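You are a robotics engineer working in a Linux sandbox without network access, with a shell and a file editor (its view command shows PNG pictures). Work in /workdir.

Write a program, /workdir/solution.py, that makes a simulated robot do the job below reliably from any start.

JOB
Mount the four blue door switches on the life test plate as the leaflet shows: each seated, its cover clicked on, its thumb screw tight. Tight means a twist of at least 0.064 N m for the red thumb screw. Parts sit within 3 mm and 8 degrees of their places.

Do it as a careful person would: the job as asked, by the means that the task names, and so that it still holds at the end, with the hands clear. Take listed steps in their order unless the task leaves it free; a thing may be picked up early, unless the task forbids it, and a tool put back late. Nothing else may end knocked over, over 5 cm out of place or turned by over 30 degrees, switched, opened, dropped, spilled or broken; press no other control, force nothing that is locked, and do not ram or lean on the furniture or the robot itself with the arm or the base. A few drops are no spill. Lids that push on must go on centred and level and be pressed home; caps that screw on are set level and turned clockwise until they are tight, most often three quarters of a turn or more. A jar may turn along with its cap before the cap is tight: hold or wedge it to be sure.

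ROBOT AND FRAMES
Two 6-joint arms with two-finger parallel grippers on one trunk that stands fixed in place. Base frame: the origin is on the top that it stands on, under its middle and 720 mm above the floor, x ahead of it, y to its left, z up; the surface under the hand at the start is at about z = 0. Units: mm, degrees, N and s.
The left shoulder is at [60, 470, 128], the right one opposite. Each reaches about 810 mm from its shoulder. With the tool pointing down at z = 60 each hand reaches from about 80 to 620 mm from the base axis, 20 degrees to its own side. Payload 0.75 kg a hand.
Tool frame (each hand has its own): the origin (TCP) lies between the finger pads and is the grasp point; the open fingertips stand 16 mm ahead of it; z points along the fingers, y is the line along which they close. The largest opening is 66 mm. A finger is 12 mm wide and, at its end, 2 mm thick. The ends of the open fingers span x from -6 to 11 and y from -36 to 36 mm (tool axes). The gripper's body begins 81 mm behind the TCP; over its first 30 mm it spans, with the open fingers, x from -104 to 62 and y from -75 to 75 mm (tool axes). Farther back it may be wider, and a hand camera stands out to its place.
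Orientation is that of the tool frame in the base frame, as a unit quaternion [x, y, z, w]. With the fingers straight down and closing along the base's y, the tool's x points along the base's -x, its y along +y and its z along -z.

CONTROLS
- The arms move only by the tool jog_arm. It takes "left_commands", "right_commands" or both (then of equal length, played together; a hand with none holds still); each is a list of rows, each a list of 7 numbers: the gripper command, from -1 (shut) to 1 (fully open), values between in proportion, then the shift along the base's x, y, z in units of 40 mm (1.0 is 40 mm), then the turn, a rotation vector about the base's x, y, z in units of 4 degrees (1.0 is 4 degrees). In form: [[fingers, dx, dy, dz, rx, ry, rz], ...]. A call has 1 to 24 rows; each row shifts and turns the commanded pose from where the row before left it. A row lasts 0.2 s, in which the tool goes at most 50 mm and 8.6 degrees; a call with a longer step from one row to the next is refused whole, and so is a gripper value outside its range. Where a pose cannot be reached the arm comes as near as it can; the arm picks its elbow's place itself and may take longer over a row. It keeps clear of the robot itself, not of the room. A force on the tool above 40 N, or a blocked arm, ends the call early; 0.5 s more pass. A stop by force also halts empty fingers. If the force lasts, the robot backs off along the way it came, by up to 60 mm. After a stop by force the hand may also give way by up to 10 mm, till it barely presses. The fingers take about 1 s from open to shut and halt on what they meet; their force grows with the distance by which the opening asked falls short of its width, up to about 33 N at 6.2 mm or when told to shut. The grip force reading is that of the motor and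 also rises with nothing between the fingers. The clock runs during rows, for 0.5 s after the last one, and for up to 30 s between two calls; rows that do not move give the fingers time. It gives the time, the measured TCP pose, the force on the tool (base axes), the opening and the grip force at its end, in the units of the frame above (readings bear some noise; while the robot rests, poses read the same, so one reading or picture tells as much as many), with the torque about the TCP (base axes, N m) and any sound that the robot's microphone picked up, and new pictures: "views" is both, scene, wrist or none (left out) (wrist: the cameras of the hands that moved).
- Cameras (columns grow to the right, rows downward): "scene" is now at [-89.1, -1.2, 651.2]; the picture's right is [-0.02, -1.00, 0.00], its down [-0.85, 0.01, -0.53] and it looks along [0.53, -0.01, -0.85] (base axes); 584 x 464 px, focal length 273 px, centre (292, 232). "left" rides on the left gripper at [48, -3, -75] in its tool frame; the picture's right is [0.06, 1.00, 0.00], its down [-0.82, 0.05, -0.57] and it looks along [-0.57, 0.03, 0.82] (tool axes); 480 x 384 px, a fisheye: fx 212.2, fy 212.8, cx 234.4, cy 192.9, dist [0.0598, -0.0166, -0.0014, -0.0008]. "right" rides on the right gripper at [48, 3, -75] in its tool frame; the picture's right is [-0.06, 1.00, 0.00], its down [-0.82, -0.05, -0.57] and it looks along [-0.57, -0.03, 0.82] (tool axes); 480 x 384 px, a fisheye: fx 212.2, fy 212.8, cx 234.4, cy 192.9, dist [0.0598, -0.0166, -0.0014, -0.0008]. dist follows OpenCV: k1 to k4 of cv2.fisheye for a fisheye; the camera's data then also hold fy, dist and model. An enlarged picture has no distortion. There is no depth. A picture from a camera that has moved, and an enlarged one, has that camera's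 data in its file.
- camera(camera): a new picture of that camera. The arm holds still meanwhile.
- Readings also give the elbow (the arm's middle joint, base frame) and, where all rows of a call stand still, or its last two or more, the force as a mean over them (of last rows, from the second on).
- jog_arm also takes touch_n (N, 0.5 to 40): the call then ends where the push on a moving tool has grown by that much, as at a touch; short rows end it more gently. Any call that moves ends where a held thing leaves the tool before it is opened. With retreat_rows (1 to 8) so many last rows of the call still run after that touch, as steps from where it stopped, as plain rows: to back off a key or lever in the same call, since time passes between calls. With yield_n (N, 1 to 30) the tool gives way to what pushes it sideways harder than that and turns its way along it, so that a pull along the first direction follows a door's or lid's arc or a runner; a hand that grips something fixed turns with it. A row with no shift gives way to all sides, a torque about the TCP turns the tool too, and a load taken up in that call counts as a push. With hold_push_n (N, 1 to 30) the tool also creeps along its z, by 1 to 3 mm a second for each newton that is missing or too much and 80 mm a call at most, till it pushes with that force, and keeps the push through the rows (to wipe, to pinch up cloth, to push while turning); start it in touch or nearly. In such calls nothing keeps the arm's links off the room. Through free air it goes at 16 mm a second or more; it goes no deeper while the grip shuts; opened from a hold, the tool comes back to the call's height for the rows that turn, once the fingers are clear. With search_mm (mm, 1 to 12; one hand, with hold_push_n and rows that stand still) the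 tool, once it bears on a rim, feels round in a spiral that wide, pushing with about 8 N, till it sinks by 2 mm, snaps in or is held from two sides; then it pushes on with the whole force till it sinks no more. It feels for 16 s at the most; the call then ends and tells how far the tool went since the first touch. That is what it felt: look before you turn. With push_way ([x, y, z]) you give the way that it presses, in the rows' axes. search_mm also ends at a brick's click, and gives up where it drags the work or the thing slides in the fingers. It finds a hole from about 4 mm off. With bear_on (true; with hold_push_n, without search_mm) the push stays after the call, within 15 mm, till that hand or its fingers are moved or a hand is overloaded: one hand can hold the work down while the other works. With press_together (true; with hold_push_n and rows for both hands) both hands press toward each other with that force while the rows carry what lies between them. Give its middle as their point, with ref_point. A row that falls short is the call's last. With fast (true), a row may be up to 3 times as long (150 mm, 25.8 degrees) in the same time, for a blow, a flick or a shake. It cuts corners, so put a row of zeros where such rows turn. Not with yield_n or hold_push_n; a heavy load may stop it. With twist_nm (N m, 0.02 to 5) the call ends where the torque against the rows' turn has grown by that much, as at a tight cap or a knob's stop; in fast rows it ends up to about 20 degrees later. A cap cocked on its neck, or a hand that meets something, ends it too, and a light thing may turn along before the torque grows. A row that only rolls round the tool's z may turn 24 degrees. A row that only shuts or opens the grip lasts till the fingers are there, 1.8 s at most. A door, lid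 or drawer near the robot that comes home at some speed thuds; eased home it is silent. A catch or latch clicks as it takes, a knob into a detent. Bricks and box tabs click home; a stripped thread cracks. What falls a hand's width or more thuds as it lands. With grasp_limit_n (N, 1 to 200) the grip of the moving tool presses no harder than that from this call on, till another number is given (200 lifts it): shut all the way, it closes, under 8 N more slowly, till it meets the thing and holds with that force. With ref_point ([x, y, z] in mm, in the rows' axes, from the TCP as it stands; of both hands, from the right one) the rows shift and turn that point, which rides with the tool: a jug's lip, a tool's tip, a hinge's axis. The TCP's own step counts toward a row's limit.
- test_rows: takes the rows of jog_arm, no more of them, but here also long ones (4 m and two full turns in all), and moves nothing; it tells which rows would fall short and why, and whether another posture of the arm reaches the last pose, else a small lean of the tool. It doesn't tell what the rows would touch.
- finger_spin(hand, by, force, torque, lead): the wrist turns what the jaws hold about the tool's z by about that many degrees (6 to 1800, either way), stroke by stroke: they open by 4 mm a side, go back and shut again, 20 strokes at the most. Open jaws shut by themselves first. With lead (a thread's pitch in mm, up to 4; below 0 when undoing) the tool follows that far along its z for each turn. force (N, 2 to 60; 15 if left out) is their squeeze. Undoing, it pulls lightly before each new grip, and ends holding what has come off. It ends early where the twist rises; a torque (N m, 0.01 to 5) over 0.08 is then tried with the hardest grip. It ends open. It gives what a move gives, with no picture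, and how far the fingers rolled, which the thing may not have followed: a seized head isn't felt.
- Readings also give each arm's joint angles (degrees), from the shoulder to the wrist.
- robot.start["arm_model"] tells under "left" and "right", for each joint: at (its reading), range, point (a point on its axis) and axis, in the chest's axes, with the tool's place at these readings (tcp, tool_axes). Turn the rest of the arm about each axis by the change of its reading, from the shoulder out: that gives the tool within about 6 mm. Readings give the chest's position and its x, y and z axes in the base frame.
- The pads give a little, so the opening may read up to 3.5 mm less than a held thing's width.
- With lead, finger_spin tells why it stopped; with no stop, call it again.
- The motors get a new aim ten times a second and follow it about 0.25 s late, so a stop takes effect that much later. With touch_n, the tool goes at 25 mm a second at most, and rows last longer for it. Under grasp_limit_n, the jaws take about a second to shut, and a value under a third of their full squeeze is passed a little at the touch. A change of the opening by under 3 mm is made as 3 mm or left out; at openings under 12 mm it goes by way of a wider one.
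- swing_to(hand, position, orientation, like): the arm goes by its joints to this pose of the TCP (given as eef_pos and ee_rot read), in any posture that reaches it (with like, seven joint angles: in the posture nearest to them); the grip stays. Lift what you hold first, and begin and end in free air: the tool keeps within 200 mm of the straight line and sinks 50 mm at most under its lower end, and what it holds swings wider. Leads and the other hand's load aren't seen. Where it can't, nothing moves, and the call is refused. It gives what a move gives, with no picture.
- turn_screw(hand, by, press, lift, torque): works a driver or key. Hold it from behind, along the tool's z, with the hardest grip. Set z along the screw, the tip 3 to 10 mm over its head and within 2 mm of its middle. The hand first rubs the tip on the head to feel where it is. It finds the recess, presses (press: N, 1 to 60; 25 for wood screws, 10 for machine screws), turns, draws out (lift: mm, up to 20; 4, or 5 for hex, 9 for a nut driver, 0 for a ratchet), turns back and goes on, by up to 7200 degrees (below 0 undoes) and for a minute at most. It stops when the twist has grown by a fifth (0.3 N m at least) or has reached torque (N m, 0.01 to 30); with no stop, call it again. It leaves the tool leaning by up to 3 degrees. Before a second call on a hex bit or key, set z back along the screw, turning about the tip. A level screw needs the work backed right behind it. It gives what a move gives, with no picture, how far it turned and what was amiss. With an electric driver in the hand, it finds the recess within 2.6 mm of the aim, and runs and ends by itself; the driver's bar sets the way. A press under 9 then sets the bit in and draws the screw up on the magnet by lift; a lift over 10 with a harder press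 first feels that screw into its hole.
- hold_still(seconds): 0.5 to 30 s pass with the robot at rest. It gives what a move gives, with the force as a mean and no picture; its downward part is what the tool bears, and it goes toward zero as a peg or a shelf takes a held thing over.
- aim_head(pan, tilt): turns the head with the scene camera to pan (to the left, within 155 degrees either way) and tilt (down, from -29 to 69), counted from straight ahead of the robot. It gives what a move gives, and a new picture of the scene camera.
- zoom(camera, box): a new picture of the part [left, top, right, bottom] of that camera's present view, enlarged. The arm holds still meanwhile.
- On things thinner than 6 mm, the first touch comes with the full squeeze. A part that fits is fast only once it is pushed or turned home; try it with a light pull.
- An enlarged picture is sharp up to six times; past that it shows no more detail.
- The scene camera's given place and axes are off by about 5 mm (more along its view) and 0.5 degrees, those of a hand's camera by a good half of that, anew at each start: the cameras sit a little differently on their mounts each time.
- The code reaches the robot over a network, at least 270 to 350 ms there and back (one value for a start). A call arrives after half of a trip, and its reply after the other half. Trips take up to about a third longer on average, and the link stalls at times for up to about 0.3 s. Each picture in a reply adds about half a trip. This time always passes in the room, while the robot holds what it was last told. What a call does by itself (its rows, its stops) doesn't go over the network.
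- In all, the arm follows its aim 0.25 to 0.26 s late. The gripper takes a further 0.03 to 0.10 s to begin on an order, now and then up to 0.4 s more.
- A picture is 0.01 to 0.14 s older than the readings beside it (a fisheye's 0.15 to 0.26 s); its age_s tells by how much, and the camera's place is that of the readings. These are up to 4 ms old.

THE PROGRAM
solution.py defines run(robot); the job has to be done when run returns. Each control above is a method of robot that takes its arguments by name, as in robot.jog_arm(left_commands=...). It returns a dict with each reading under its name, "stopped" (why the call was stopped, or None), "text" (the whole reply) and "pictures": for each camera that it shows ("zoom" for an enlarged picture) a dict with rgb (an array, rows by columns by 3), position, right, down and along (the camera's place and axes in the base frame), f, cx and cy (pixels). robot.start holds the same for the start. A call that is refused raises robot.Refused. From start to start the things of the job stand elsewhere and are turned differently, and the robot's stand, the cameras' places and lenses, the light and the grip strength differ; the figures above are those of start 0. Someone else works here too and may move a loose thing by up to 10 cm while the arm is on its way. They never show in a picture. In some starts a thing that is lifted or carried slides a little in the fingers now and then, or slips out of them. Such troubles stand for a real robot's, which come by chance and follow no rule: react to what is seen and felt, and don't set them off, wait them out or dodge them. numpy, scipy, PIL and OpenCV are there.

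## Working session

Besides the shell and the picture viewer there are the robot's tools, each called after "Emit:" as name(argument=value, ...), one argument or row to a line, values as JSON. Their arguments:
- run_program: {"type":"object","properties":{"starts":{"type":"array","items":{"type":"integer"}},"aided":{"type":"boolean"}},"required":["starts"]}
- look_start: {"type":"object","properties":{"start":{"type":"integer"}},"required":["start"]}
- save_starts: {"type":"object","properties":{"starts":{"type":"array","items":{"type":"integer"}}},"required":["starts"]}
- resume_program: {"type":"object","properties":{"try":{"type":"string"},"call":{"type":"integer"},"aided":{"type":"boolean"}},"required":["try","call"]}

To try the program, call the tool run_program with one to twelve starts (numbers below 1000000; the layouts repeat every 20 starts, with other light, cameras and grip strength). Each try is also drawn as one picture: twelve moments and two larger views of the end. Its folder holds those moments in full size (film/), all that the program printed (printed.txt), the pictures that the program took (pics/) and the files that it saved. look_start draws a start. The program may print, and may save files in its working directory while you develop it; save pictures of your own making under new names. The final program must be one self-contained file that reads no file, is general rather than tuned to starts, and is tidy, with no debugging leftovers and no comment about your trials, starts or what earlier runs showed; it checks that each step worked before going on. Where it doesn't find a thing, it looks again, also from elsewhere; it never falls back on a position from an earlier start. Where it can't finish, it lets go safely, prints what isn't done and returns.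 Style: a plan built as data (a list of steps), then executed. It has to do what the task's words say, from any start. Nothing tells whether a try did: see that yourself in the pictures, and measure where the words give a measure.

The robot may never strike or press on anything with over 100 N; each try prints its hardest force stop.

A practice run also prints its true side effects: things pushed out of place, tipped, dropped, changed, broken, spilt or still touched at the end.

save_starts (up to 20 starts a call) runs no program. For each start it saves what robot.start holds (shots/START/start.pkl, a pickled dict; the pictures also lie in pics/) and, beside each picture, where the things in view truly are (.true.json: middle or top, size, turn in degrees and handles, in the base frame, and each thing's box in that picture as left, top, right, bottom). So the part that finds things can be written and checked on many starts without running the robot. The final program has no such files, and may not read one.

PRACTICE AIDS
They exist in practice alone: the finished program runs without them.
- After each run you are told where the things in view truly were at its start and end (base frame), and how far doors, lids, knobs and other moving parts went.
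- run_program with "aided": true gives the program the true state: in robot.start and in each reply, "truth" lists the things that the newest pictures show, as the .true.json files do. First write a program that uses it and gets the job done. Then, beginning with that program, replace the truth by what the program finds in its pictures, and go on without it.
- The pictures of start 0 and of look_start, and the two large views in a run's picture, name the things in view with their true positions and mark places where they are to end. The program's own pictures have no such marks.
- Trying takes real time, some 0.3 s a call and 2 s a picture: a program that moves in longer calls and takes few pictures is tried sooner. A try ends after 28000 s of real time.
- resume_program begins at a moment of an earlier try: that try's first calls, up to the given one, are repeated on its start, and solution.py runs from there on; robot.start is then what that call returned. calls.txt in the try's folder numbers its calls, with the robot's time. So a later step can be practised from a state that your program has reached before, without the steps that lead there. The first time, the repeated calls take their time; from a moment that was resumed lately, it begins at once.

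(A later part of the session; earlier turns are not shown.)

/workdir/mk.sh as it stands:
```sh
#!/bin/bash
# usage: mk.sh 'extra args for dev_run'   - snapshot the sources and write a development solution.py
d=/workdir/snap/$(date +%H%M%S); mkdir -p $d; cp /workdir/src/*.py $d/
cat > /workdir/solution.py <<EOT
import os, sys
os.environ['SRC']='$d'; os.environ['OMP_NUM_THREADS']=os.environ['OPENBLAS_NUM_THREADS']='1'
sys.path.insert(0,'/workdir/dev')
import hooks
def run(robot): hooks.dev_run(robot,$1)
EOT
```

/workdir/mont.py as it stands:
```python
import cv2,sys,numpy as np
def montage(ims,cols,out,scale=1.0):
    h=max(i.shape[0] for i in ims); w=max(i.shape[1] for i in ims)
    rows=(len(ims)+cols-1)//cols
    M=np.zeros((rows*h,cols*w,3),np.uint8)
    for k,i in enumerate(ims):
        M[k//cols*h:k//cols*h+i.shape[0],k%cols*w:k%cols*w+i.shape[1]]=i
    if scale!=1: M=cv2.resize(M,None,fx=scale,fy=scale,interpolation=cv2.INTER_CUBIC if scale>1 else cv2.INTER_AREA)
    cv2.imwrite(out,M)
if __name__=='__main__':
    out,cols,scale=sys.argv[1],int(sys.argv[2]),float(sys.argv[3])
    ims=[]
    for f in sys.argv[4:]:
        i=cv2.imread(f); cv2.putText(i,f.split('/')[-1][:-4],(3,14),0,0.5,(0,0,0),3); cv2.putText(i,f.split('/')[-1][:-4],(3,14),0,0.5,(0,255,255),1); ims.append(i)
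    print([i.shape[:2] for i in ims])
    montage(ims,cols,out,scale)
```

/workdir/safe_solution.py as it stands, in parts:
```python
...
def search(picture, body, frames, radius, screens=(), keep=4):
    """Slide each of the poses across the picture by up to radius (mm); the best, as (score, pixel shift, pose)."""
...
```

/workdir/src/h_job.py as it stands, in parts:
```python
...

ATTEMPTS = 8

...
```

```bash
cd /workdir && n=$(grep -n "TROUBLE click on the cover at FL" runs/041_start76/dev.txt | head -1 | cut -d: -f1); sed -n "$((n-150)),$((n+5))p" runs/041_start76/dev.txt | grep -v "glide\|anchor" | cut -c1-190; echo; n=$(grep -n "TROUBLE click on the cover at RL" runs/041_start84/dev.txt | head -1 | cut -d: -f1); sed -n "$((n-30)),$((n+25))p" runs/041_start84/dev.txt | grep -v "anchor" | cut -c1-190
```

```text
 422  730.4   inspect co(103,-4,9|0) q0.56 (0.56 0.55 0.55 0.47 0.22 0.23 0.26 0.20 0.29 0.19 0.54) moved [ 0.1 -0.6 -0.6] [ 2.1 -0.3 -1.0] 0.5s low -0.1
 422  730.4   choose 1 r co(103,-4) p0 o39 t24 q[73 27 98 31 51 89]->S(160,50) t24 c4.5 0.2s
 427  739.5       opening 0 -> 21.4 moved [-1.0 -1.1 -0.5] F [ 0.7 -2.7  7.8] grip 31.6
 429  741.5   in hand open 21.4 q 0.71 0.87 change [ 2.2 -0.1 -2.5] [ 0.1 -0.3  0.0] centre [ 4.9 -0.1 13.0] origin moved 3.3 z 39
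 431  745.0     travel right 1 to [176.4  49.8  45.3] err [ 1.8 -0.3  2.7] 3.5s
 435  750.7       opening 33.1 -> 33.2 moved [0.4 0.6 0.2] F [ 0.9  3.1 -0.2] grip 0.2
 436  753.0   choose 2 l co(160,50) p0 o39 t4 q[74 25 96  5 59 69]->M(261,126) t4 c1.1 0.0s
 438  759.5     travel right 2 to [ 250.0 -470.1  216.8] err [-1.9 -0.2 -1.6] 6.5s
 440  765.2     travel left 1 to [170.0  49.7  63.2] err [-2.2 -0.3  1.0] 5.7s
 441  765.2   inspect co(159,49,10|0) q0.85 (0.85 0.85 0.84) moved [-0.3 -0.5  1.1] [ 0.0 -0.1 -0.2] 0.1s low 1.0
 441  765.2   choose 1 l co(159,49) p0 o39 t4 q[74 25 96  5 59 69]->M(261,126) t4 c-1.8 0.0s
 448  776.1       opening 0 -> 21.4 moved [ 0.4  0.1 -0.1] F [0.6 0.4 0.5] grip 31.8
 450  778.2   in hand open 21.4 q 0.77 0.79 change [ 0.4 -0.1 -0.5] [-0.1 -0.4  0.1] centre [ 3.3 -0.1 12.6] origin moved 0.7 z 38
 453  787.8     travel left 3 to [251.5 126.3  83.1] err [-1.1  0.0  0.1] 9.6s
 454  787.8   sight q0.69 [ 0.2  0.3 -0.0 -0.3  0.3  0.0] q [  64   10  105   -6   61 -115]
 454  787.8   in hand open 21.4 q 0.81 0.80 change [ 0.1  0.0 -0.2] [-0.1  0.2  0.0] centre [ 3.4 -0.1 12.4] origin moved 0.2 z 66
 458  794.9     said jog_arm ['heard: click']
 459  796.0   lowered to [ 0.1 -0.4  4.1 -0.5 -0.3 -0.1]
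 461  799.9     push 30 {} moved [ 2.2 -1.0 -4.9] clicked False
 462  812.3     said jog_arm ['the left tool went since the first touch: [-3.1, 1.0, -3.2]', 'heard: snap', 'stopped in row 3 (left hand): it sank and bears again, or is held from two sides;
 463  813.3     push 22 {'search_mm': 3} moved [-3.4  1.6 -2.3] clicked True
 464  814.5       opening 33.7 -> 33.5 moved [ 0.8 -0.7  0.3] F [ 0.8 -1.4 -1.0] grip 0.2
 466  816.7   sight q0.69 [ 0.2  0.0  0.1 -0.2 -0.0  0.0] q [  64    7  107   -6   60 -114]
 466  816.7   check q0.84 [0.0 0.6 0.8] [0.3 0.5 0.9] 
 466  816.7 ===== 11 click on the cover at FL cpu 79
 466  816.7   choose 1 l co(208,-10) p1 o66 t11 q[ 69  32  85  11  56 119]->S(135,100) t11 c37.6 0.6s
 469  828.2     travel left 3 to [215.2  -2.4  66.6] err [ 0.8 -0.4  2.1] 11.5s
 470  828.2   inspect co(208,-10,9|121) q0.73 (0.73 0.73 0.73) moved [-0.3 -0.4  0.2] [ 1.4  0.6 -0.2] 0.1s low 0.3
 470  828.2   choose 1 l co(208,-10) p1 o66 t11 q[ 69  33  83  11  58 119]->S(135,100) t11 c34.6 0.5s
 475  837.3       opening 0 -> 49.0 moved [ 0.4 -1.3 -0.0] F [-0.8  1.6  0.6] grip 32.1
 477  839.3   in hand open 49.0 q 0.72 0.73 change [-0.7  0.1 -0.2] [-0.7  0.9 -1.0] centre [ 2.8  0.1 10.4] origin moved 0.7 z 51
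 479  844.2     travel left 3 to [136.6 125.2  48.6] err [ 0.6  0.0 -0.3] 4.9s
 483  850.0       opening 61.0 -> 60.8 moved [ 0.5 -0.6  0.2] F [ 0.8 -0.9 -0.9] grip 0.0
 484  852.2   choose 1 l co(135,124) p1 o66 t16 q[ 69  12 119  21  49  81]->S(135,124) t16 c34.1 0.4s
 486  855.2     travel left 1 to [147.2 131.7  63.0] err [-0.7  1.2 -0.3] 3.0s
 487  855.2   inspect co(136,125,9|121) q0.70 (0.70 0.69 0.33 0.27 0.67) moved [1.0 0.5 0.7] [-0.0  0.0 -0.1] 0.2s low 0.7
 487  855.2   choose 1 l co(136,125) p1 o66 t16 q[ 69  12 119  21  49  81]->S(135,124) t16 c34.1 0.4s
 493  865.4       opening 0 -> 49.0 moved [-0.3  0.3  0.0] F [0.6 1.4 2.3] grip 32.2
 495  867.4   in hand open 49.0 q 0.81 0.82 change [-0.3 -0.1 -0.3] [-0.1  0.6 -0.5] centre [ 2.8 -0.1 10.5] origin moved 0.5 z 50
 497  871.9     travel left 1 to [136.5 123.8  48.9] err [ 0.1 -0.1  0.4] 4.5s
 501  877.6       opening 61.0 -> 60.8 moved [ 0.3 -0.7 -0.1] F [ 0.5 -2.1 -1.3] grip 0.0
 502  880.0   choose 1 l co(135,124) p1 o66 t16 q[ 73  20 107  10  66  34]->S(135,50) t16 c34.6 0.5s
 504  882.5     travel left 1 to [146.3 116.4  63.6] err [ 0.1 -0.2  0.3] 2.5s
 505  882.5   inspect co(135,125,9|121) q0.67 (0.67 0.53 0.36 0.34 0.63) moved [0.1 0.7 0.5] [-0.0  0.1 -0.2] 0.2s low 0.4
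 505  882.5   choose 1 l co(135,125) p1 o66 t16 q[ 73  19 107  10  66  34]->S(135,50) t16 c34.6 0.6s
 511  893.1       opening 0 -> 49.0 moved [-0.2  0.1 -0.2] F [0.3 0.1 1.8] grip 31.7
 513  895.2   in hand open 49.0 q 0.75 0.76 change [-0.3  0.0 -0.4] [-0.5  0.8  0.0] centre [ 2.5  0.0 10.7] origin moved 0.7 z 51
 515  898.9     travel left 1 to [136.3 200.0  49.0] err [-0.3  0.3  0.2] 3.7s
 519  904.6       opening 61.0 -> 60.8 moved [ 0.0 -0.0  0.1] F [-0.5 -0.3 -0.9] grip 0.1
 520  906.9   choose 1 l co(135,200) p1 o66 t11 q[ 68   4 129  12  52  57]->S(135,225) t11 c34.8 0.4s
 522  909.7     travel left 1 to [144.2 198.8  64.8] err [-0.1  0.4  0.1] 2.8s
 523  909.7   inspect co(134,199,9|121) q0.75 (0.75 0.75 0.70) moved [-0.8 -0.4  0.8] [ 0.0  0.3 -0.0] 0.1s low 0.8
 523  909.7   choose 1 l co(134,199) p1 o66 t11 q[ 68   4 129  12  52  56]->S(135,225) t11 c34.8 0.4s
 528  918.8       opening 0 -> 49.0 moved [-0.6 -0.3 -0.1] F [0.4 0.9 0.1] grip 31.8
 530  920.9   in hand open 49.0 q 0.73 0.72 change [-0.6  0.1 -0.3] [-0.5  0.5 -0.1] centre [2.8 0.1 9.9] origin moved 0.8 z 51
 532  925.4     travel left 1 to [135.5 224.9  48.5] err [0.3 0.8 0.1] 4.5s
 536  931.1       opening 61.0 -> 60.8 moved [0.4 0.2 0.0] F [ 0.2 -0.3 -0.3] grip 0.0
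 537  933.3   choose 1 l co(135,225) p1 o66 t36 q[ 70  21 113   4  81   5]->S(135,250) t50 c37.0 0.2s
 539  936.2     travel left 1 to [148.3 197.8  54.6] err [-0.2  0.4  0.5] 2.9s
 540  936.2   inspect co(135,225,8|119) q0.65 (0.65 0.64 0.35 0.34 0.54) moved [ 0.8  1.0 -0.0] [-2.1 -0.3 -0.4] 0.2s low -0.4
 540  936.2   choose 1 l co(135,225) p1 o59 t34 q[ 71  19 114   4  79   5]->S(135,250) t50 c22.7 0.2s
 545  944.8       opening 0 -> 49.0 moved [-0.6  0.3 -0.3] F [ 0.9 -0.9  3.6] grip 31.9
 547  946.8   in hand open 49.0 q 0.64 0.72 change [ 0.2  0.1 -1.5] [-0.4  3.2 -0.7] centre [ 2.6  0.1 12.7] origin moved 1.9 z 51
 549  952.1     travel left 3 to [139.5  22.5  48.5] err [0.1 0.6 0.1] 5.3s
 553  957.8       opening 61.0 -> 60.8 moved [ 0.0 -0.1  0.1] F [ 1.1 -2.1 -0.5] grip 0.1
 554  960.0 TROUBLE click on the cover at FL : the cover does not go into its place
 554  960.0 recover

 363  606.0   lowered to [ 0.2  0.3  5.1  0.4 -0.1  0.1]
 364  623.8     said jog_arm ['the right tool went since the first touch: [0.1, -0.9, -1.4]']
 365  624.8     push 22 {'search_mm': 3} moved [ 0.5  1.1 -1.3] clicked False
 367  628.7     push 30 {} moved [ 0.4  0.4 -2.6] clicked False
 368  631.0       glide z84.6 err [0.3 0.5 1.1] F [-1.3 -0.2 -1.9] open 21.8
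 369  631.0   sight q0.74 [ 0.8  0.0  0.6  0.0  1.6 -0.0] q [  72   33   69    4   74 -109]
 369  631.0   in hand open 21.8 q 0.56 0.76 change [ 0.5 -0.1 -2.0] [-5.3 -0.5  0.2] centre [ 3.4  0.1 11.2] origin moved 2.2 z 69
 370  633.2       glide z74.6 err [-0.7  0.2  0.3] F [ 0.9  3.4 -0.3] open 21.4
 371  634.8       glide z66.1 err [-1.3 -2.1 -1.7] F [-0.8 -1.9  0.4] open 21.4
 372  636.2       glide z60.1 err [-0.3  0.8  2.2] F [-1.1 -0.3  2.6] open 21.4
 373  637.8     said jog_arm ['heard: click']
 373  637.8       glide z55.1 err [-0.1  0.9  4.5] F [ 0.1 -0.3  4.8] open 21.4
 374  638.9   lowered to [-0.3  1.0  3.8  0.2 -0.0 -0.0]
 376  642.7     push 30 {} moved [  0.9   0.4 -12.2] clicked False
 377  659.3     said jog_arm ["right hand out of reach, approached as far as the arm can: row 3 (row 3: the arm would meet the robot's body; short by 0.0 mm and 0.0 degrees)", 'the right too
 378  660.3     said swing_to ['stops so far: 1']
 378  660.3     push 22 {'search_mm': 3} moved [-1.7 -1.1  0.1] clicked False
 379  663.1     said jog_arm ['stops so far: 1']
 380  664.2     said swing_to ['stops so far: 1']
 380  664.2     push 30 {} moved [ 0.1 -0.3  0.1] clicked False
 381  666.8     said jog_arm ['stops so far: 1']
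 381  666.8       glide z82.9 err [ 1.3 -0.8  1.1] F [-0.5  0.1 -2.4] open 20.3
 382  666.8   sight q0.64 [ 0.4  0.1 -0.3  0.4  0.1 -0.1] q [  72   27   80    4   61 -107]
 382  666.8   in hand open 20.3 q 0.31 0.33 0.34 0.32 0.29 0.31 0.36 0.37 change [0.0 0.0 0.0] [ 0.0 -0.0  0.0] centre [ 3.4  0.1 11.2] origin moved 0.0 z 67
 382  666.8 TROUBLE click on the cover at RL : the cover does not show in the fingers
 382  666.8 recover
 383  668.6     said swing_to ['stops so far: 1']
 384  669.6     said swing_to ['stops so far: 1']
 385  671.8     said jog_arm ['stops so far: 1']
 385  671.8       glide z112.9 err [ 0.2 -1.0  0.9] F [ 0.1 -0.2 -1.6] open 20.3
 386  676.8     said jog_arm ['stops so far: 1']
 387  677.8     said swing_to ['stops so far: 1']
 387  677.8     travel right 3 to [ 208.0 -117.1   43.7] err [-0.9  0.8 -0.7] 6.0s
 388  679.6     said jog_arm ['stops so far: 1']
 388  679.6       glide z24.4 err [-0.3 -0.6  1.1] F [-1.1  1.2  0.8] open 20.3
 389  681.0     said jog_arm ['stops so far: 1']
 389  681.0       glide z16.9 err [-0.8 -0.4  1.4] F [-0.1  1.0  1.4] open 20.3
 390  682.0     said swing_to ['stops so far: 1']
 391  683.2     said jog_arm ['stops so far: 1']
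 391  683.2       opening 32.3 -> 32.0 moved [2.4 0.2 0.9] F [ 0.7 -0.4  0.6] grip 0.0
 392  685.5     said jog_arm ['stops so far: 1']
 392  685.5       glide z63.4 err [ 0.7 -0.6 -1.4] F [-0.4 -0.3 -2.0] open 32.0
 393  690.2     said jog_arm ['stops so far: 1']
 394  691.2     said swing_to ['stops so far: 1']
 394  691.2     travel right 2 to [ 239.7 -469.7  219.1] err [-2.2 -0.2 -1.1] 5.7s
```

```bash
cd /workdir && n=$(grep -n "TROUBLE click on the cover at RL" runs/041_start84/dev.txt | head -1 | cut -d: -f1); sed -n "$((n-72)),$((n-28))p" runs/041_start84/dev.txt | grep -v "anchor" | cut -c1-190; grep "^ 377" runs/041_start84/dev.txt; grep "check\|=====" runs/041_start84/dev.txt | head -40 | cut -c1-120; ls runs/041_start84/o03[5-8]*
```

```text
 330  551.8       glide z58.8 err [ 0.1 -0.1  1.2] F [-0.4  0.1  0.2] open 21.4
 331  553.4       glide z53.8 err [-0.6  0.7  2.4] F [0.2 2.0 3.2] open 21.4
 332  554.4   lowered to [-0.7  1.0  2.9 -0.2  0.1  0.2]
 333  557.2     said jog_arm ['heard: snap']
 334  558.3     push 30 {} moved [ 1.0 -0.7 -4.1] clicked True
 335  559.5       opening 33.4 -> 33.5 moved [-0.3 -0.0  0.2] F [-0.1  1.4 -1.0] grip 0.1
 336  561.7       glide z97.3 err [0.7 0.3 0.5] F [ 0.7 -0.2 -1.9] open 33.5
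 337  561.7   sight q0.59 [ 0.1 -0.2 -0.2  0.1 -0.1  0.1] q [71 31 68  5 77 74]
 337  561.7   check q0.81 [0.0 0.3 0.4] [ 0.1  1.9 -0.1] 
 337  561.7 ===== 9 click on the cover at RL cpu 42
 337  561.7   choose 3 r co(244,-115) p0 o39 t5 q[ 62  18 107   1  48  -7]->M(204,20) t4 c0.8 0.0s
 339  568.7     travel left 2 to [240.0 472.8 221.4] err [-0.9 -0.1 -0.1] 7.0s
 341  573.6     travel right 1 to [ 246.4 -112.0   63.9] err [-0.8  1.9  1.2] 4.9s
 342  573.6   inspect co(243,-115,9|0) q0.78 (0.78 0.78 0.78) moved [-0.3  0.1  0.2] [-0.5 -2.2  0.4] 0.1s low -0.0
 342  573.6   choose 1 r co(243,-115) p0 o39 t5 q[ 63  18 108  -2  47  -5]->M(204,20) t4 c-2.4 0.0s
 343  575.8       glide z45.7 err [ 0.1 -0.6  0.3] F [1.2 0.0 1.6] open 38.6
 344  577.6       glide z29.8 err [ 0.4 -0.6  0.4] F [1.0 0.9 1.6] open 38.6
 345  579.0       glide z20.8 err [ 0.5 -0.9  0.3] F [0.3 0.2 1.7] open 38.6
 346  580.3       glide z17.8 err [1.1 0.8 1.7] F [-0.2 -0.3  0.8] open 38.6
 347  581.6       glide z17.8 err [ 0.0 -0.5  0.7] F [0.8 0.1 0.4] open 38.6
 348  583.0       opening 0 -> 21.4 moved [0.1 0.9 0.2] F [ 0.7 -0.6  5.3] grip 32.8
 349  585.0       glide z53.8 err [-0.2 -0.9  0.3] F [ 0.8  0.2 -1.6] open 21.4
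 350  585.0   in hand open 21.4 q 0.76 0.77 change [0.7 0.1 0.1] [-0.5 -0.2 -0.1] centre [ 2.8  0.1 13.4] origin moved 0.7 z 35
 352  591.7     travel right 3 to [196.7  21.3  86.1] err [-1.5  0.8  1.7] 6.7s
 353  591.7   sight q0.73 [ 0.6  0.2  0.3 -0.1  0.6 -0.0] q [  73   35   65    3   79 -108]
 353  591.7   in hand open 21.4 q 0.74 0.77 change [ 0.1  0.1 -0.2] [-0.4  0.4  0.1] centre [ 2.9  0.2 13.2] origin moved 0.2 z 68
 354  593.7       glide z76.5 err [-1.2 -0.0  0.4] F [0.3 0.1 1.4] open 21.4
 355  594.9       glide z76.5 err [-2.1 -0.4  0.8] F [-0.9 -3.3  0.1] open 21.4
 356  596.1       glide z76.5 err [-1.7  0.4  0.2] F [-0.6 -3.6 -0.9] open 21.4
 357  597.4       glide z76.5 err [-1.7 -0.1  0.3] F [-0.7 -1.7 -0.7] open 21.4
 358  598.6       glide z76.5 err [-0.7 -0.3  0.6] F [-0.7 -2.0  0.2] open 21.4
 359  599.9       glide z76.5 err [-0.5  0.0  0.7] F [ 0.1 -0.1 -0.5] open 21.4
 360  601.7       glide z68.0 err [-0.5 -0.5  0.1] F [0.1 0.5 0.6] open 21.4
 361  603.3       glide z62.0 err [ 0.1 -0.3  2.8] F [ 0.7 -0.4  1.7] open 21.4
 362  605.0     said jog_arm ['heard: click']
 362  605.0       glide z57.0 err [0.2 0.5 4.4] F [-1.2  0.0  4.6] open 21.4
 363  606.0   lowered to [ 0.2  0.3  5.1  0.4 -0.1  0.1]
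 364  623.8     said jog_arm ['the right tool went since the first touch: [0.1, -0.9, -1.4]']
 377  659.3     said jog_arm ["right hand out of reach, approached as far as the arm can: row 3 (row 3: the arm would meet the robot's body; short by 0.0 mm and 0.0 degrees)", 'the right tool went since the first touch: [-2.4, -1.8, -0.1]', 'stops so far: 1', "stopped in row 3 (right hand): the arm was blocked (arm near the robot's body); the commanded pose is now the measured one"]
   0    0.0 ===== 0 draw the arms back cpu 0
   6   12.5 ===== 1 find the plate and the parts cpu 1
  21   14.0 ===== 2 calibrate the left arm cpu 4
  41   67.2 ===== 3 calibrate the right arm cpu 6
  62  107.2 ===== 4 seat the switch at RR cpu 8
  97  161.7   check q0.77 [-0.2 -0.8 -0.1] [-0.3  0.5 -2.9] 
  97  161.7 ===== 5 seat the switch at RL cpu 10
 124  205.0   check q0.82 [-0.6 -0.0 -0.3] [-0.2  0.5  0.2] 
 124  205.0 ===== 6 seat the switch at FR cpu 11
 143  243.1 ===== 6 seat the switch at FR cpu 12
 211  356.3   check q0.77 [-0.5 -0.0 -0.1] [-0.2  0.2  0.6] 
 211  356.3 ===== 7 seat the switch at FL cpu 25
 273  462.9   check q0.76 [-0.7  0.3  0.5] [-0.4 -0.6 -0.1] 
 273  462.9 ===== 8 click on the cover at RR cpu 29
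 301  507.6 ===== 8 click on the cover at RR cpu 32
 337  561.7   check q0.81 [0.0 0.3 0.4] [ 0.1  1.9 -0.1] 
 337  561.7 ===== 9 click on the cover at RL cpu 42
 394  691.2 ===== 9 click on the cover at RL cpu 44
 427  747.8   check q0.83 [-0.8  0.4  1.0] [-0.4 -1.1  0.1] 
 427  747.8 ===== 10 click on the cover at FR cpu 46
 475  828.1   check q0.77 [-0.0 -0.6  0.0] [ 0.2  0.7 -0.7] 
 475  828.1 ===== 11 click on the cover at FL cpu 48
 517  899.7   check q0.80 [-0.0 -0.5  1.1] [-0.0  1.7 -0.5] 
 517  899.7 ===== 12 put in the screw at RR cpu 50
 551  952.0   check q0.69 [-0.2  0.7 -1.3] 0.8 
 551  952.0 ===== 13 tighten the screw at RR cpu 54
 616 1071.7 ===== 14 put in the screw at RL cpu 54
 640 1116.5   check q0.87 [-0.7 -0.2 -0.0] 0.2 
 640 1116.5 ===== 15 tighten the screw at RL cpu 61
 701 1231.1 ===== 16 put in the screw at FR cpu 61
 724 1277.4 ===== 16 put in the screw at FR cpu 63
 773 1357.7   check q0.85 [-1.1 -0.0 -0.4] 0.3 
 773 1357.7 ===== 17 tighten the screw at FR cpu 68
 841 1482.1 ===== 18 put in the screw at FL cpu 68
 882 1549.4   check q0.82 [-0.9 -0.1  0.2] 0.2 
 882 1549.4 ===== 19 tighten the screw at FL cpu 70
 943 1664.8 ===== 20 clear the hands cpu 70
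runs/041_start84/o0350_hand.jpg
runs/041_start84/o0353_hand.jpg
runs/041_start84/o0353_sight.jpg
runs/041_start84/o0369_hand.jpg
runs/041_start84/o0369_sight.jpg
runs/041_start84/o0382_hand.jpg
runs/041_start84/o0382_sight.jpg
```

```bash
cd /workdir && python3 - <<'E'
import glob,re,collections
import numpy as np
rows=[]
for f in sorted(glob.glob('runs/0[34]*/dev.txt')):
    L=open(f).read().split('\n'); step=''
    for i,l in enumerate(L):
        if '=====' in l: step=l
        if 'lowered to' in l and 'cover' in step:
            v=[float(x) for x in re.findall(r'-?\d+\.\d',l.split('lowered to')[1])]
            pushes=[]
            for m in L[i+1:i+16]:
                if ' push ' in m: pushes.append(('S' if 'search' in m else 'P')+('+' if 'True' in m else '-')+'%.0f'%float(re.findall(r'-?\d+\.\d',m.split('moved')[1])[2]))
                if 'glide' in m or 'opening' in m: break
            side=[m for m in L[max(0,i-30):i] if 'anchor' in m][-1].split()[3]
            rows.append((f.split('/')[1],step.split(' at ')[1][:2],side,v[:3],pushes))
print(len(rows))
c=collections.Counter(''.join(p[:2] for p in r[4]) for r in rows); print(c)
for r in rows:
    if not r[4] or '+' not in r[4][-1]: print(r)
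print(collections.Counter((r[1],r[2],bool(r[4]) and '+' in r[4][0]) for r in rows))
E
```

```text
Traceback (most recent call last):
  File "<stdin>", line 14, in <module>
IndexError: list index out of range
```

```bash
cd /workdir && cat > dev/covstat.py <<'E'
import glob,re,collections,sys
import numpy as np
rows=[]
for f in sorted(glob.glob('/workdir/runs/%s*/dev.txt'%sys.argv[1])):
    L=open(f).read().split('\n'); step=''
    for i,l in enumerate(L):
        if '=====' in l: step=l
        if 'lowered to' in l and 'cover' in step:
            v=[float(x) for x in re.findall(r'-?\d+\.\d',l.split('lowered to')[1])]
            pushes=[]
            for m in L[i+1:i+16]:
                if re.search(r' push \d',m): pushes.append(('S' if 'search' in m else 'P')+('+' if 'True' in m else '-')+'%.0f'%float(re.findall(r'-?\d+\.\d',m.split('moved')[1])[2]))
                if 'glide' in m or 'opening' in m: break
            side=([m.split()[3] for m in L[max(0,i-30):i] if 'anchor' in m] or ['?'])[-1]
            q=([m.split(' q [')[1] for m in L[max(0,i-30):i] if 'sight q' in m] or ['?'])[-1]
            rows.append((f.split('/')[-2],step.split(' at ')[1][:2],side,v[:3],pushes,q))
print(len(rows))
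c=collections.Counter(''.join(p[:2] for p in r[4]) for r in rows); print(c)
for r in rows:
    if not r[4] or '+' not in r[4][-1]: print(r)
print(collections.Counter((r[1],r[2],bool(r[4]) and '+' in r[4][0]) for r in rows))
E
python3 dev/covstat.py 0; ls runs | cut -d_ -f1 | uniq -c | tail -12; ls runs/*/dev.txt | wc -l
```

```text
181
Counter({'P+': 61, 'P-': 59, '': 14, 'P-S+': 13, 'S-P+': 8, 'P-S-P+': 7, 'P-S-P-': 6, 'P-S-': 5, 'S+': 5, 'S-P-': 2, 'S-': 1})
('030_start0', 'RR', '?', [-0.2, -1.6, 3.8], ['P--4'], '62 34 69 -4 77 58]')
('030_start0', 'RL', 'right', [-0.3, -1.7, 1.6], ['P--3'], '  65   45   48   -4   86 -119]')
('030_start0', 'FR', 'right', [0.5, 0.3, 5.8], ['P--5'], '53 30 76  7 81 51]')
('030_start0', 'FL', '?', [0.0, -0.4, 4.1], ['P--7'], '  56   16   97   -6   66 -123]')
('030_start13', 'RR', '?', [-0.5, -0.1, 4.7], ['P--7'], '65 29 77  2 76 64]')
('030_start13', 'RL', 'right', [-0.5, 0.1, 6.6], [], '67 38 59  2 83 66]')
('030_start13', 'RL', '?', [-0.1, 0.9, 7.3], [], '68 37 61  0 82 67]')
('030_start13', 'RL', '?', [0.1, 0.5, 6.3], [], '68 36 62  0 80 68]')
('030_start13', 'RL', '?', [-0.9, -0.8, 5.6], ['P--3', 'S--3'], '67 38 60  2 83 67]')
('030_start13', 'FR', 'right', [-0.4, -0.7, 2.4], ['P--4'], '  71   50   37   -2   92 -110]')
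('030_start13', 'FL', '?', [-0.3, 0.7, 2.0], ['P--4'], ' 66  10 107 -14  58  70]')
('030_start16', 'RR', '?', [-0.0, 0.4, 7.1], [], '  71   37   63   -5   77 -105]')
('030_start16', 'RR', '?', [0.3, 0.7, 6.1], [], '  71   36   63   -5   77 -105]')
('030_start16', 'RR', '?', [-0.2, -1.1, 1.9], ['P--1'], '  71   36   63   -5   76 -105]')
('030_start16', 'RL', '?', [0.3, -1.1, 4.7], ['P--2', 'S--4'], '  67   18   93   -5   65 -113]')
('030_start16', 'FR', '?', [-0.1, 0.5, 2.4], ['P--3'], ' 61  13 102  -1  64  59]')
('030_start16', 'FL', '?', [0.4, -0.1, 1.7], ['P--4'], '  63    1  118  -11   55 -113]')
('030_start7', 'RR', '?', [-0.1, 0.4, 3.8], ['P--4'], '  58   24   83    2   71 -119]')
('030_start7', 'RL', 'left', [0.5, -0.0, 2.0], ['P--2'], '  54   17   96    2   66 -123]')
('030_start7', 'FR', '?', [-0.5, 0.9, 2.3], ['P--2'], '  50   10  105    2   65 -127]')
('030_start7', 'FL', '?', [-0.5, -0.1, 2.0], ['P--3'], ' 44   4 114   1  61  47]')
('033_start22', 'RR', 'right', [-0.0, 0.0, 1.5], ['P--2'], '62 32 70 -2 75 60]')
('033_start22', 'RL', 'right', [1.1, 0.0, 8.0], ['S--8'], '  65   43   51   -3   84 -117]')
('033_start22', 'FR', 'left', [-0.2, 0.2, 1.6], ['P--4'], '56 26 81  5 74 56]')
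('033_start22', 'FL', 'left', [-0.5, 0.1, 1.4], ['P--4'], '54 17 96 -1 67 56]')
('033_start23', 'RR', 'right', [0.1, -1.0, 4.2], ['P--5'], '60 34 68 -1 79 61]')
('033_start23', 'RL', 'right', [-0.5, -0.3, 2.2], ['P--5'], '  63   45   48   -1   88 -116]')
('033_start23', 'FR', 'left', [0.7, -1.1, 2.3], ['P--6'], '54 28 77  9 80 53]')
('033_start23', 'FL', 'left', [-1.0, 0.6, 1.1], ['P--2'], '  56   16   98   -4   65 -121]')
('033_start24', 'RR', 'right', [0.0, -0.1, 4.6], ['P--7'], '73 24 83 -3 70 73]')
('033_start24', 'RL', 'right', [0.2, -0.6, 4.4], ['P--6'], '  73   35   65    3   79 -108]')
('033_start24', 'FR', 'right', [0.3, 0.7, 4.0], ['P--2', 'S--2', 'P--2'], '74 50 38  2 91 74]')
('033_start24', 'FL', 'left', [-0.6, 0.9, 1.2], ['P--3'], '  66    7  110    4   63 -112]')
('033_start25', 'RR', 'right', [-0.8, -0.5, 1.5], ['P--2'], '  72   25   82    0   73 -107]')
('033_start25', 'RL', 'right', [-0.2, -0.3, 4.8], ['P--5'], '73 34 66  0 80 74]')
('033_start25', 'FR', 'right', [-0.1, -0.3, 4.7], ['P--6'], '75 49 40  0 91 76]')
('033_start25', 'FL', 'left', [0.1, 0.5, 1.5], ['P--2'], '  63   11  105    7   67 -120]')
('033_start26', 'RR', 'right', [0.1, -0.4, 5.0], ['P--7'], '  61   33   69   -1   79 -122]')
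('033_start26', 'RL', 'right', [-0.6, -1.8, 2.0], ['P--3'], '  64   45   48   -1   88 -118]')
('033_start26', 'FR', 'left', [0.4, 0.4, 1.2], ['P--2'], '  58   24   83    0   72 -122]')
('033_start26', 'FL', 'left', [0.3, 0.1, 1.0], ['P--3'], '  54   16   96    0   67 -125]')
('033_start28', 'RR', 'right', [0.4, -0.4, 4.5], ['P--5'], '  62   33   69   -5   78 -118]')
('033_start28', 'RL', 'right', [-0.1, -0.6, 4.0], ['P--6'], '  65   46   47   -5   88 -116]')
('033_start28', 'FR', 'left', [-0.6, -0.1, 1.8], ['P--4'], '56 25 82  1 75 56]')
('033_start28', 'FL', 'left', [-0.3, -0.3, 1.2], ['P--2'], '52 17 95  1 69 52]')
('033_start29', 'RR', 'right', [0.1, 0.1, 2.8], ['P--4'], '60 32 70  2 77 60]')
('033_start29', 'RL', 'right', [0.4, 0.8, 4.1], ['P--3', 'S--3'], '  63   43   51    2   86 -118]')
('033_start29', 'FR', 'left', [-1.1, 0.3, 4.3], ['P--6'], '55 26 80  5 76 54]')
('033_start29', 'FL', 'left', [0.1, 0.1, 4.1], ['P--5'], '  54   16   96    1   67 -126]')
('033_start30', 'RR', 'right', [-0.8, -0.3, 3.1], ['P--3'], '  64   43   51   -1   85 -117]')
('033_start30', 'RL', 'left', [-0.0, -0.4, 1.6], ['P--3'], '58 26 80  1 73 54]')
('033_start30', 'FR', 'left', [0.0, 0.1, 0.9], ['P--3'], '  57   16   96   -3   65 -127]')
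('033_start30', 'FL', 'left', [-0.4, 0.1, 2.8], ['P--6'], '  55    8  109   -8   58 -126]')
('034_start31', 'RR', 'right', [-0.7, -0.4, 1.3], ['P--3'], '61 32 71 -2 75 63]')
('034_start31', 'RL', 'right', [-0.5, -0.4, 3.9], ['P--5'], '  62   46   46    5   89 -116]')
('034_start31', 'FR', 'left', [-0.0, -0.1, 4.4], ['P--5'], '58 24 84 -1 70 60]')
('034_start32', 'RR', 'right', [-0.5, -0.3, 3.0], ['P--4'], '  62   32   72    0   75 -116]')
('034_start32', 'RL', 'left', [-0.1, 1.1, 1.3], ['P--3'], '  64   32   71   -7   74 -114]')
('034_start32', 'FR', 'left', [7.0, -3.7, 27.8], [], '58 24 84 -1 70 59]')
('034_start32', 'FR', 'left', [5.6, -4.9, 28.2], [], '58 23 86 -2 66 59]')
('034_start32', 'FR', 'left', [7.9, -2.6, 24.4], [], '  59   24   84   -3   71 -120]')
('034_start33', 'RR', 'right', [-0.5, -1.1, 1.3], ['P--2'], '64 28 77  2 76 64]')
('034_start33', 'RL', 'right', [-2.7, -0.2, 18.2], [], '63 43 52 10 90 63]')
('034_start33', 'RL', 'right', [-1.7, -0.7, 16.2], [], '64 42 53 10 90 62]')
('034_start33', 'RL', 'right', [-1.1, -0.8, 2.0], ['P--2'], '63 43 52 10 91 62]')
('034_start33', 'FR', 'right', [0.2, -0.5, 1.0], ['P--4'], '  71   51   36   -3   92 -110]')
('034_start35', 'RR', 'right', [-0.6, -0.0, 1.8], ['P--2'], '  61   32   71    1   76 -119]')
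('034_start35', 'RL', 'left', [0.1, -0.3, 1.8], ['P--4'], '61 32 70  3 75 61]')
('034_start35', 'FR', 'left', [-0.4, -0.7, 4.0], ['P--6'], '58 23 85  3 68 58]')
('034_start39', 'RR', 'right', [-0.6, -0.3, 4.8], ['P--7'], '60 33 69  0 79 62]')
('034_start39', 'RL', 'right', [0.4, -0.5, 1.3], ['P--4'], '  63   44   49    1   89 -116]')
('034_start39', 'FR', 'left', [-0.3, 0.1, 1.9], ['P--4'], '57 25 83 -1 72 53]')
('034_start45', 'RR', 'right', [-0.6, 0.2, 3.8], ['P--4'], '  71   24   83    1   72 -107]')
('034_start45', 'RL', 'right', [0.1, -0.8, 1.9], ['P--3'], '73 34 67  0 78 74]')
('034_start47', 'RR', 'left', [-0.2, -0.7, 4.7], ['P--3', 'S--3'], '  58   25   83    2   71 -120]')
('034_start47', 'RL', 'left', [0.8, 0.0, 3.9], ['P--5', 'S--4'], '  54   17   95    2   66 -123]')
('038_start53', 'FL', 'left', [-0.2, -0.1, 5.0], ['S--0', 'P--0'], '  62   12  103   -4   63 -119]')
('038_start58', 'RL', 'left', [-0.2, -0.7, 17.3], [], '57 24 84  3 71 58]')
('038_start58', 'RL', 'left', [-1.0, -1.0, 17.5], [], '57 24 84  2 70 58]')
('038_start58', 'RL', 'left', [-0.1, -0.6, 16.8], [], '57 24 85  2 70 58]')
('038_start58', 'RL', 'left', [-1.1, -0.4, 16.9], [], '57 25 84  3 72 58]')
('038_start59', 'FL', 'left', [1.0, -0.1, 4.5], ['P--2', 'S-1', 'P--1'], '  54   17   96   -1   66 -130]')
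('041_start78', 'FL', 'left', [0.7, 0.4, 4.7], ['P--4', 'S--0', 'P--1'], '  49   10  107    2   63 -130]')
('041_start83', 'FR', 'left', [0.4, 0.8, 4.2], ['P--4', 'S-1', 'P--2'], '  58   24   84    0   71 -121]')
('041_start83', 'FL', 'left', [0.1, -0.5, 4.5], ['P--4', 'S--0', 'P--1'], '  58   13  102  -10   60 -115]')
('041_start84', 'RL', 'right', [0.2, 0.3, 5.1], ['S--1', 'P--3'], '  73   35   65    3   79 -108]')
('041_start84', 'RL', 'right', [-0.3, 1.0, 3.8], ['P--12', 'S-0', 'P-0'], '  72   33   69    4   74 -109]')
Counter({('RL', 'right', False): 24, ('FL', 'left', False): 21, ('RR', 'right', True): 19, ('RR', 'right', False): 18, ('FR', 'left', False): 18, ('FR', 'left', True): 17, ('FL', 'left', True): 13, ('RL', 'left', False): 11, ('RL', 'right', True): 8, ('RL', 'left', True): 7, ('RR', '?', False): 6, ('FR', 'right', False): 6, ('FL', '?', False): 4, ('RL', '?', False): 4, ('FR', '?', False): 2, ('RR', 'left', False): 1, ('RR', 'left', True): 1, ('FR', 'right', True): 1})
      4 030
      2 031
      1 032
      8 033
     12 034
      2 035
      1 036
      1 037
     12 038
     12 039
      1 040
     12 041
53
```

```bash
cd /workdir && python3 mont.py /tmp/m.png 3 1 runs/041_start84/o0353_hand.jpg runs/041_start84/o0369_hand.jpg runs/041_start84/o0382_hand.jpg
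```

```text
[(480, 480), (480, 480), (480, 480)]
```

View /tmp/m.png

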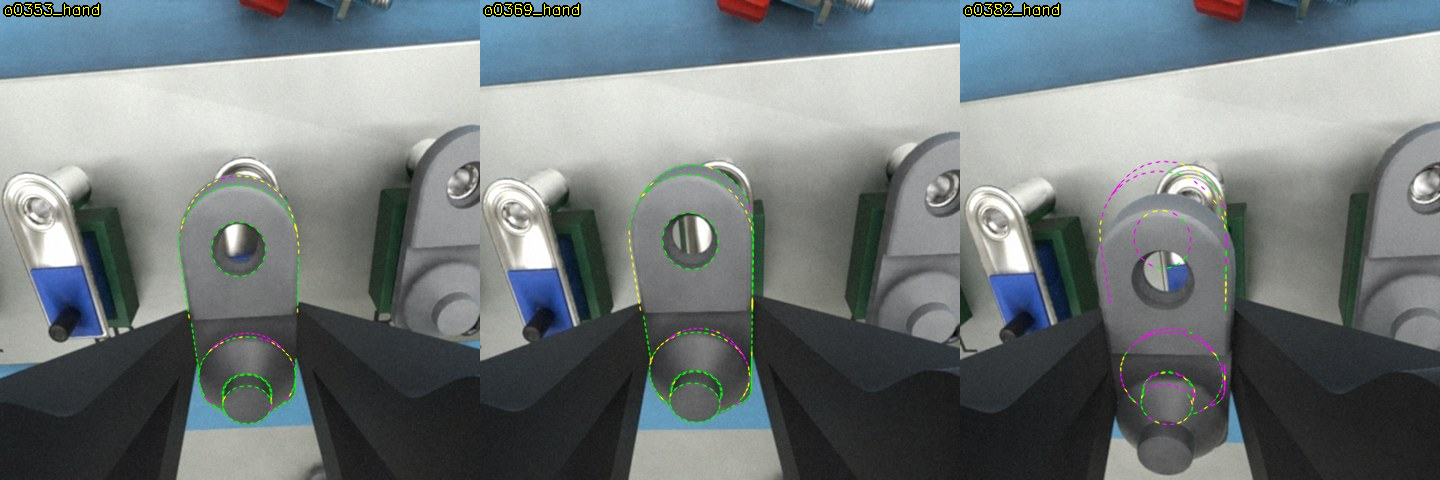

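```bash
cd /workdir && sed -i 's/^ATTEMPTS = 8/ATTEMPTS = 12/' src/h_job.py && ls runs/041_start79/ck05* runs/041_start80/ck07* && ./mk.sh "resume='/workdir/runs/041_start79/ck0555.pkl',steps=16,cap=3200"
```

```text
runs/041_start79/ck0504.pkl
runs/041_start79/ck0555.pkl
runs/041_start79/ck0579.pkl
runs/041_start80/ck0709.pkl
runs/041_start80/ck0736.pkl
runs/041_start80/ck0762.pkl
```

Emit:
resume_program(
  try="041_start79",
  call=555,
)

```text
start 79: the program ran to its end; ended at 1203 s after 83 calls; force stops 0; side effects: none; picture: runs/042_start79/film.png
truly, at the start (base frame, mm): blue door switch middle [280.0, 371.0, 8.0], turned 112.0 degrees; blue door switch middle [470.0, 190.0, 14.0], turned -90.0 degrees; blue door switch middle [394.0, 309.0, 8.0], turned -99.0 degrees; blue door switch middle [374.0, 125.0, 8.0], turned -72.0 degrees; grey switch cover middle [338.0, -95.0, 8.0], turned 110.0 degrees; red thumb screw middle [381.0, 54.0, 10.0], turned -104.0 degrees; grey switch cover middle [428.0, -138.0, 8.0], turned 20.0 degrees; red thumb screw middle [377.0, -23.0, 10.0], turned -164.0 degrees; grey switch cover middle [228.0, -30.0, 8.0], turned -68.0 degrees; red thumb screw middle [184.0, 43.0, 10.0], turned -35.0 degrees; grey switch cover middle [282.0, -139.0, 8.0], turned 60.0 degrees; red thumb screw middle [125.0, 37.0, 10.0], turned -100.0 degrees; boot tip middle [343.0, -108.0, 18.0], slid to 0.0 (shut 0.0, open 4.0); switch plunger middle [394.0, 312.0, 32.0], slid to 0.0 (shut 0.0, open 8.0); boot tip middle [415.0, -142.0, 18.0], slid to 0.0 (shut 0.0, open 4.0); boot tip middle [275.0, -151.0, 18.0], slid to 0.0 (shut 0.0, open 4.0)
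truly, at the end (base frame, mm): blue door switch middle [314.0, 128.0, 28.0], turned 0.0 degrees; blue door switch middle [314.0, 24.0, 28.0], turned 0.0 degrees; blue door switch middle [314.0, 76.0, 28.0], turned -1.0 degrees; blue door switch middle [314.0, -28.0, 28.0], turned 0.0 degrees; grey switch cover middle [314.0, -28.0, 45.0], turned 0.0 degrees; red thumb screw middle [381.0, 54.0, 10.0], turned -104.0 degrees; grey switch cover middle [314.0, 76.0, 45.0], turned 0.0 degrees; red thumb screw middle [327.0, 24.0, 53.0], turned -100.0 degrees; grey switch cover middle [314.0, 24.0, 45.0], turned 0.0 degrees; red thumb screw middle [184.0, 43.0, 10.0], turned -35.0 degrees; grey switch cover middle [314.0, 128.0, 45.0], turned 0.0 degrees; red thumb screw middle [328.0, -28.0, 53.0], turned 36.0 degrees; boot tip middle [300.0, 24.0, 55.0], slid to 0.0 (shut 0.0, open 4.0); boot tip middle [300.0, 76.0, 55.0], slid to 0.0 (shut 0.0, open 4.0); boot tip middle [300.0, -28.0, 55.0], slid to 0.0 (shut 0.0, open 4.0); switch plunger middle [300.0, -28.0, 47.0], slid to 0.0 (shut 0.0, open 8.0)
truly, parts that move: boot tip slides from 0 (shut) to 4 (open) mm: 0 at the start, 0 to 0.2 on the way, 0 at the end; switch plunger slides from 0 (shut) to 8 (open) mm: 0 at the start, 0 to 6.2 on the way, 0 at the end
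stopped at 1202.7 after 16 steps
```

```bash
cd /workdir && grep -v "glide\|anchor\|roll" runs/042_start79/dev.txt | cut -c1-150 | head -40; ./mk.sh "drops=1,cap=3600"
```

```text
 555    0.0 ===== 14 put in the screw at RL cpu 1
 562    0.0 survey 1.5s missing [0, 1, 0] sc(189,42,9|90) sc(388,53,9|88) fixtures 9
 562    0.0   suspects screw [(37, -27, 50)]
 564 1067.5     travel left 1 to [343.9  20.0 112.3] err [ 0.8 -3.1  2.3] 1067.5s
 565 1067.5   seek sc(334,24,55|2) q0.50 (0.50 0.18 0.17 0.09 0.10 0.45 0.46 0.48 0.48 0.41 0.39 0.51 0.48 0.42 0.37 0.47 0.37 0.37 0.44 0.46 0.43 0.3
 565 1067.5   choose 1 l sc(334,24) p0 o37 t11 q[ 63  37  64 -12  80  89]->M(334,23) t9 c-2.6 0.2s
 567 1072.8     travel left 1 to [324.8  17.6 126.0] err [-2.0 -1.3  3.0] 5.3s
 568 1072.8   inspect sc(334,24,54|0) q0.71 (0.69 0.71 0.16) moved [ 0.0  0.0 -0.8] [-1.5 -0.4 94.5] 0.1s low 36.3
 568 1072.8   choose 1 l sc(334,24) p0 o37 t9 q[ 63  35  68 -10  76  78]->M(334,23) t10 c-2.6 0.2s
 574 1083.1       opening 0 -> 18.3 moved [ 0.5 -0.8 -0.2] F [ 2.6 -5.8 -0.7] grip 32.7
 575 1084.4       opening 30.3 -> 30.2 moved [0.1 1.7 0.3] F [ 0.7 -2.1 -0.2] grip 0.0
 577 1086.7   sight q0.53 [-0.0  0.3 -0.1  0.3  0.2  0.0] q [ 64  33  62 -10  84  78]
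 577 1086.7   check q0.72 [ 0.6  0.4 -1.7] 0.2 
 577 1086.7 ===== 15 tighten the screw at RL cpu 6
 579 1092.1     travel left 1 to [334.1  24.9 103.8] err [ 0.3  0.3 -1.7] 5.4s
 580 1092.1   sight q0.65 [ 0.0  0.3  0.2 -0.1 -0.3 -0.0] q [ 59  34  63   0  82 160]
 587 1102.9       opening 0 -> 18.3 moved [ 0.4 -0.5  0.1] F [-0.1 -1.1  0.5] grip 33.0
 589 1108.5       opening 30 -> 30.2 moved [-0.0  0.1  0.1] F [ 1.4 -1.5 -1.3] grip 0.1
 594 1117.5       opening 0 -> 18.1 moved [ 0.8 -0.1  0.4] F [ 0.3 -1.2  0.2] grip 33.2
 596 1122.8       opening 30 -> 30.0 moved [-0.0  0.2  0.1] F [-0.7  0.6 -0.8] grip 0.1
 602 1133.2       opening 0 -> 18.3 moved [0.2 0.1 0.1] F [ 0.5 -2.6 -0.1] grip 33.0
 604 1138.7       opening 30 -> 29.8 moved [-0.2  0.4  0.1] F [ 0.8 -0.3 -0.7] grip 0.0
 613 1153.3       opening 0 -> 18.3 moved [0.5 0.2 0.1] F [ 1.5 -1.6 -1.0] grip 32.9
 615 1160.1       opening 30 -> 30.2 moved [-0.6  2.4  0.0] F [-0.2  0.4 -0.4] grip 0.1
 619 1166.8       opening 0 -> 17.8 moved [-0.3 -0.1  0.1] F [ 0.1 -0.6  0.3] grip 33.1
 621 1173.6       opening 30 -> 30.0 moved [-0.8  1.7  0.3] F [ 2.1 -2.8  0.5] grip 0.1
 626 1181.5       opening 0 -> 17.8 moved [0.4 0.2 0.1] F [ 1.2 -0.8  0.6] grip 32.8
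 627 1186.3     said jog_arm ['stopped in row 16 (left hand): the torque grew by the amount asked; the commanded pose is now the measured one']
 629 1189.0       opening 30 -> 30.0 moved [-0.0  0.1  0.0] F [-0.4 -0.7 -0.4] grip 0.1
 633 1194.8       opening 0 -> 18.3 moved [0.1 0.2 0.1] F [-0.4  1.3 -0.1] grip 33.3
 634 1196.5     said jog_arm ['stopped in row 3 (left hand): the torque grew by the amount asked; the commanded pose is now the measured one']
 636 1199.1       opening 30 -> 30.0 moved [0.0 0.0 0.0] F [ 0.3 -0.3 -0.8] grip 0.0
```

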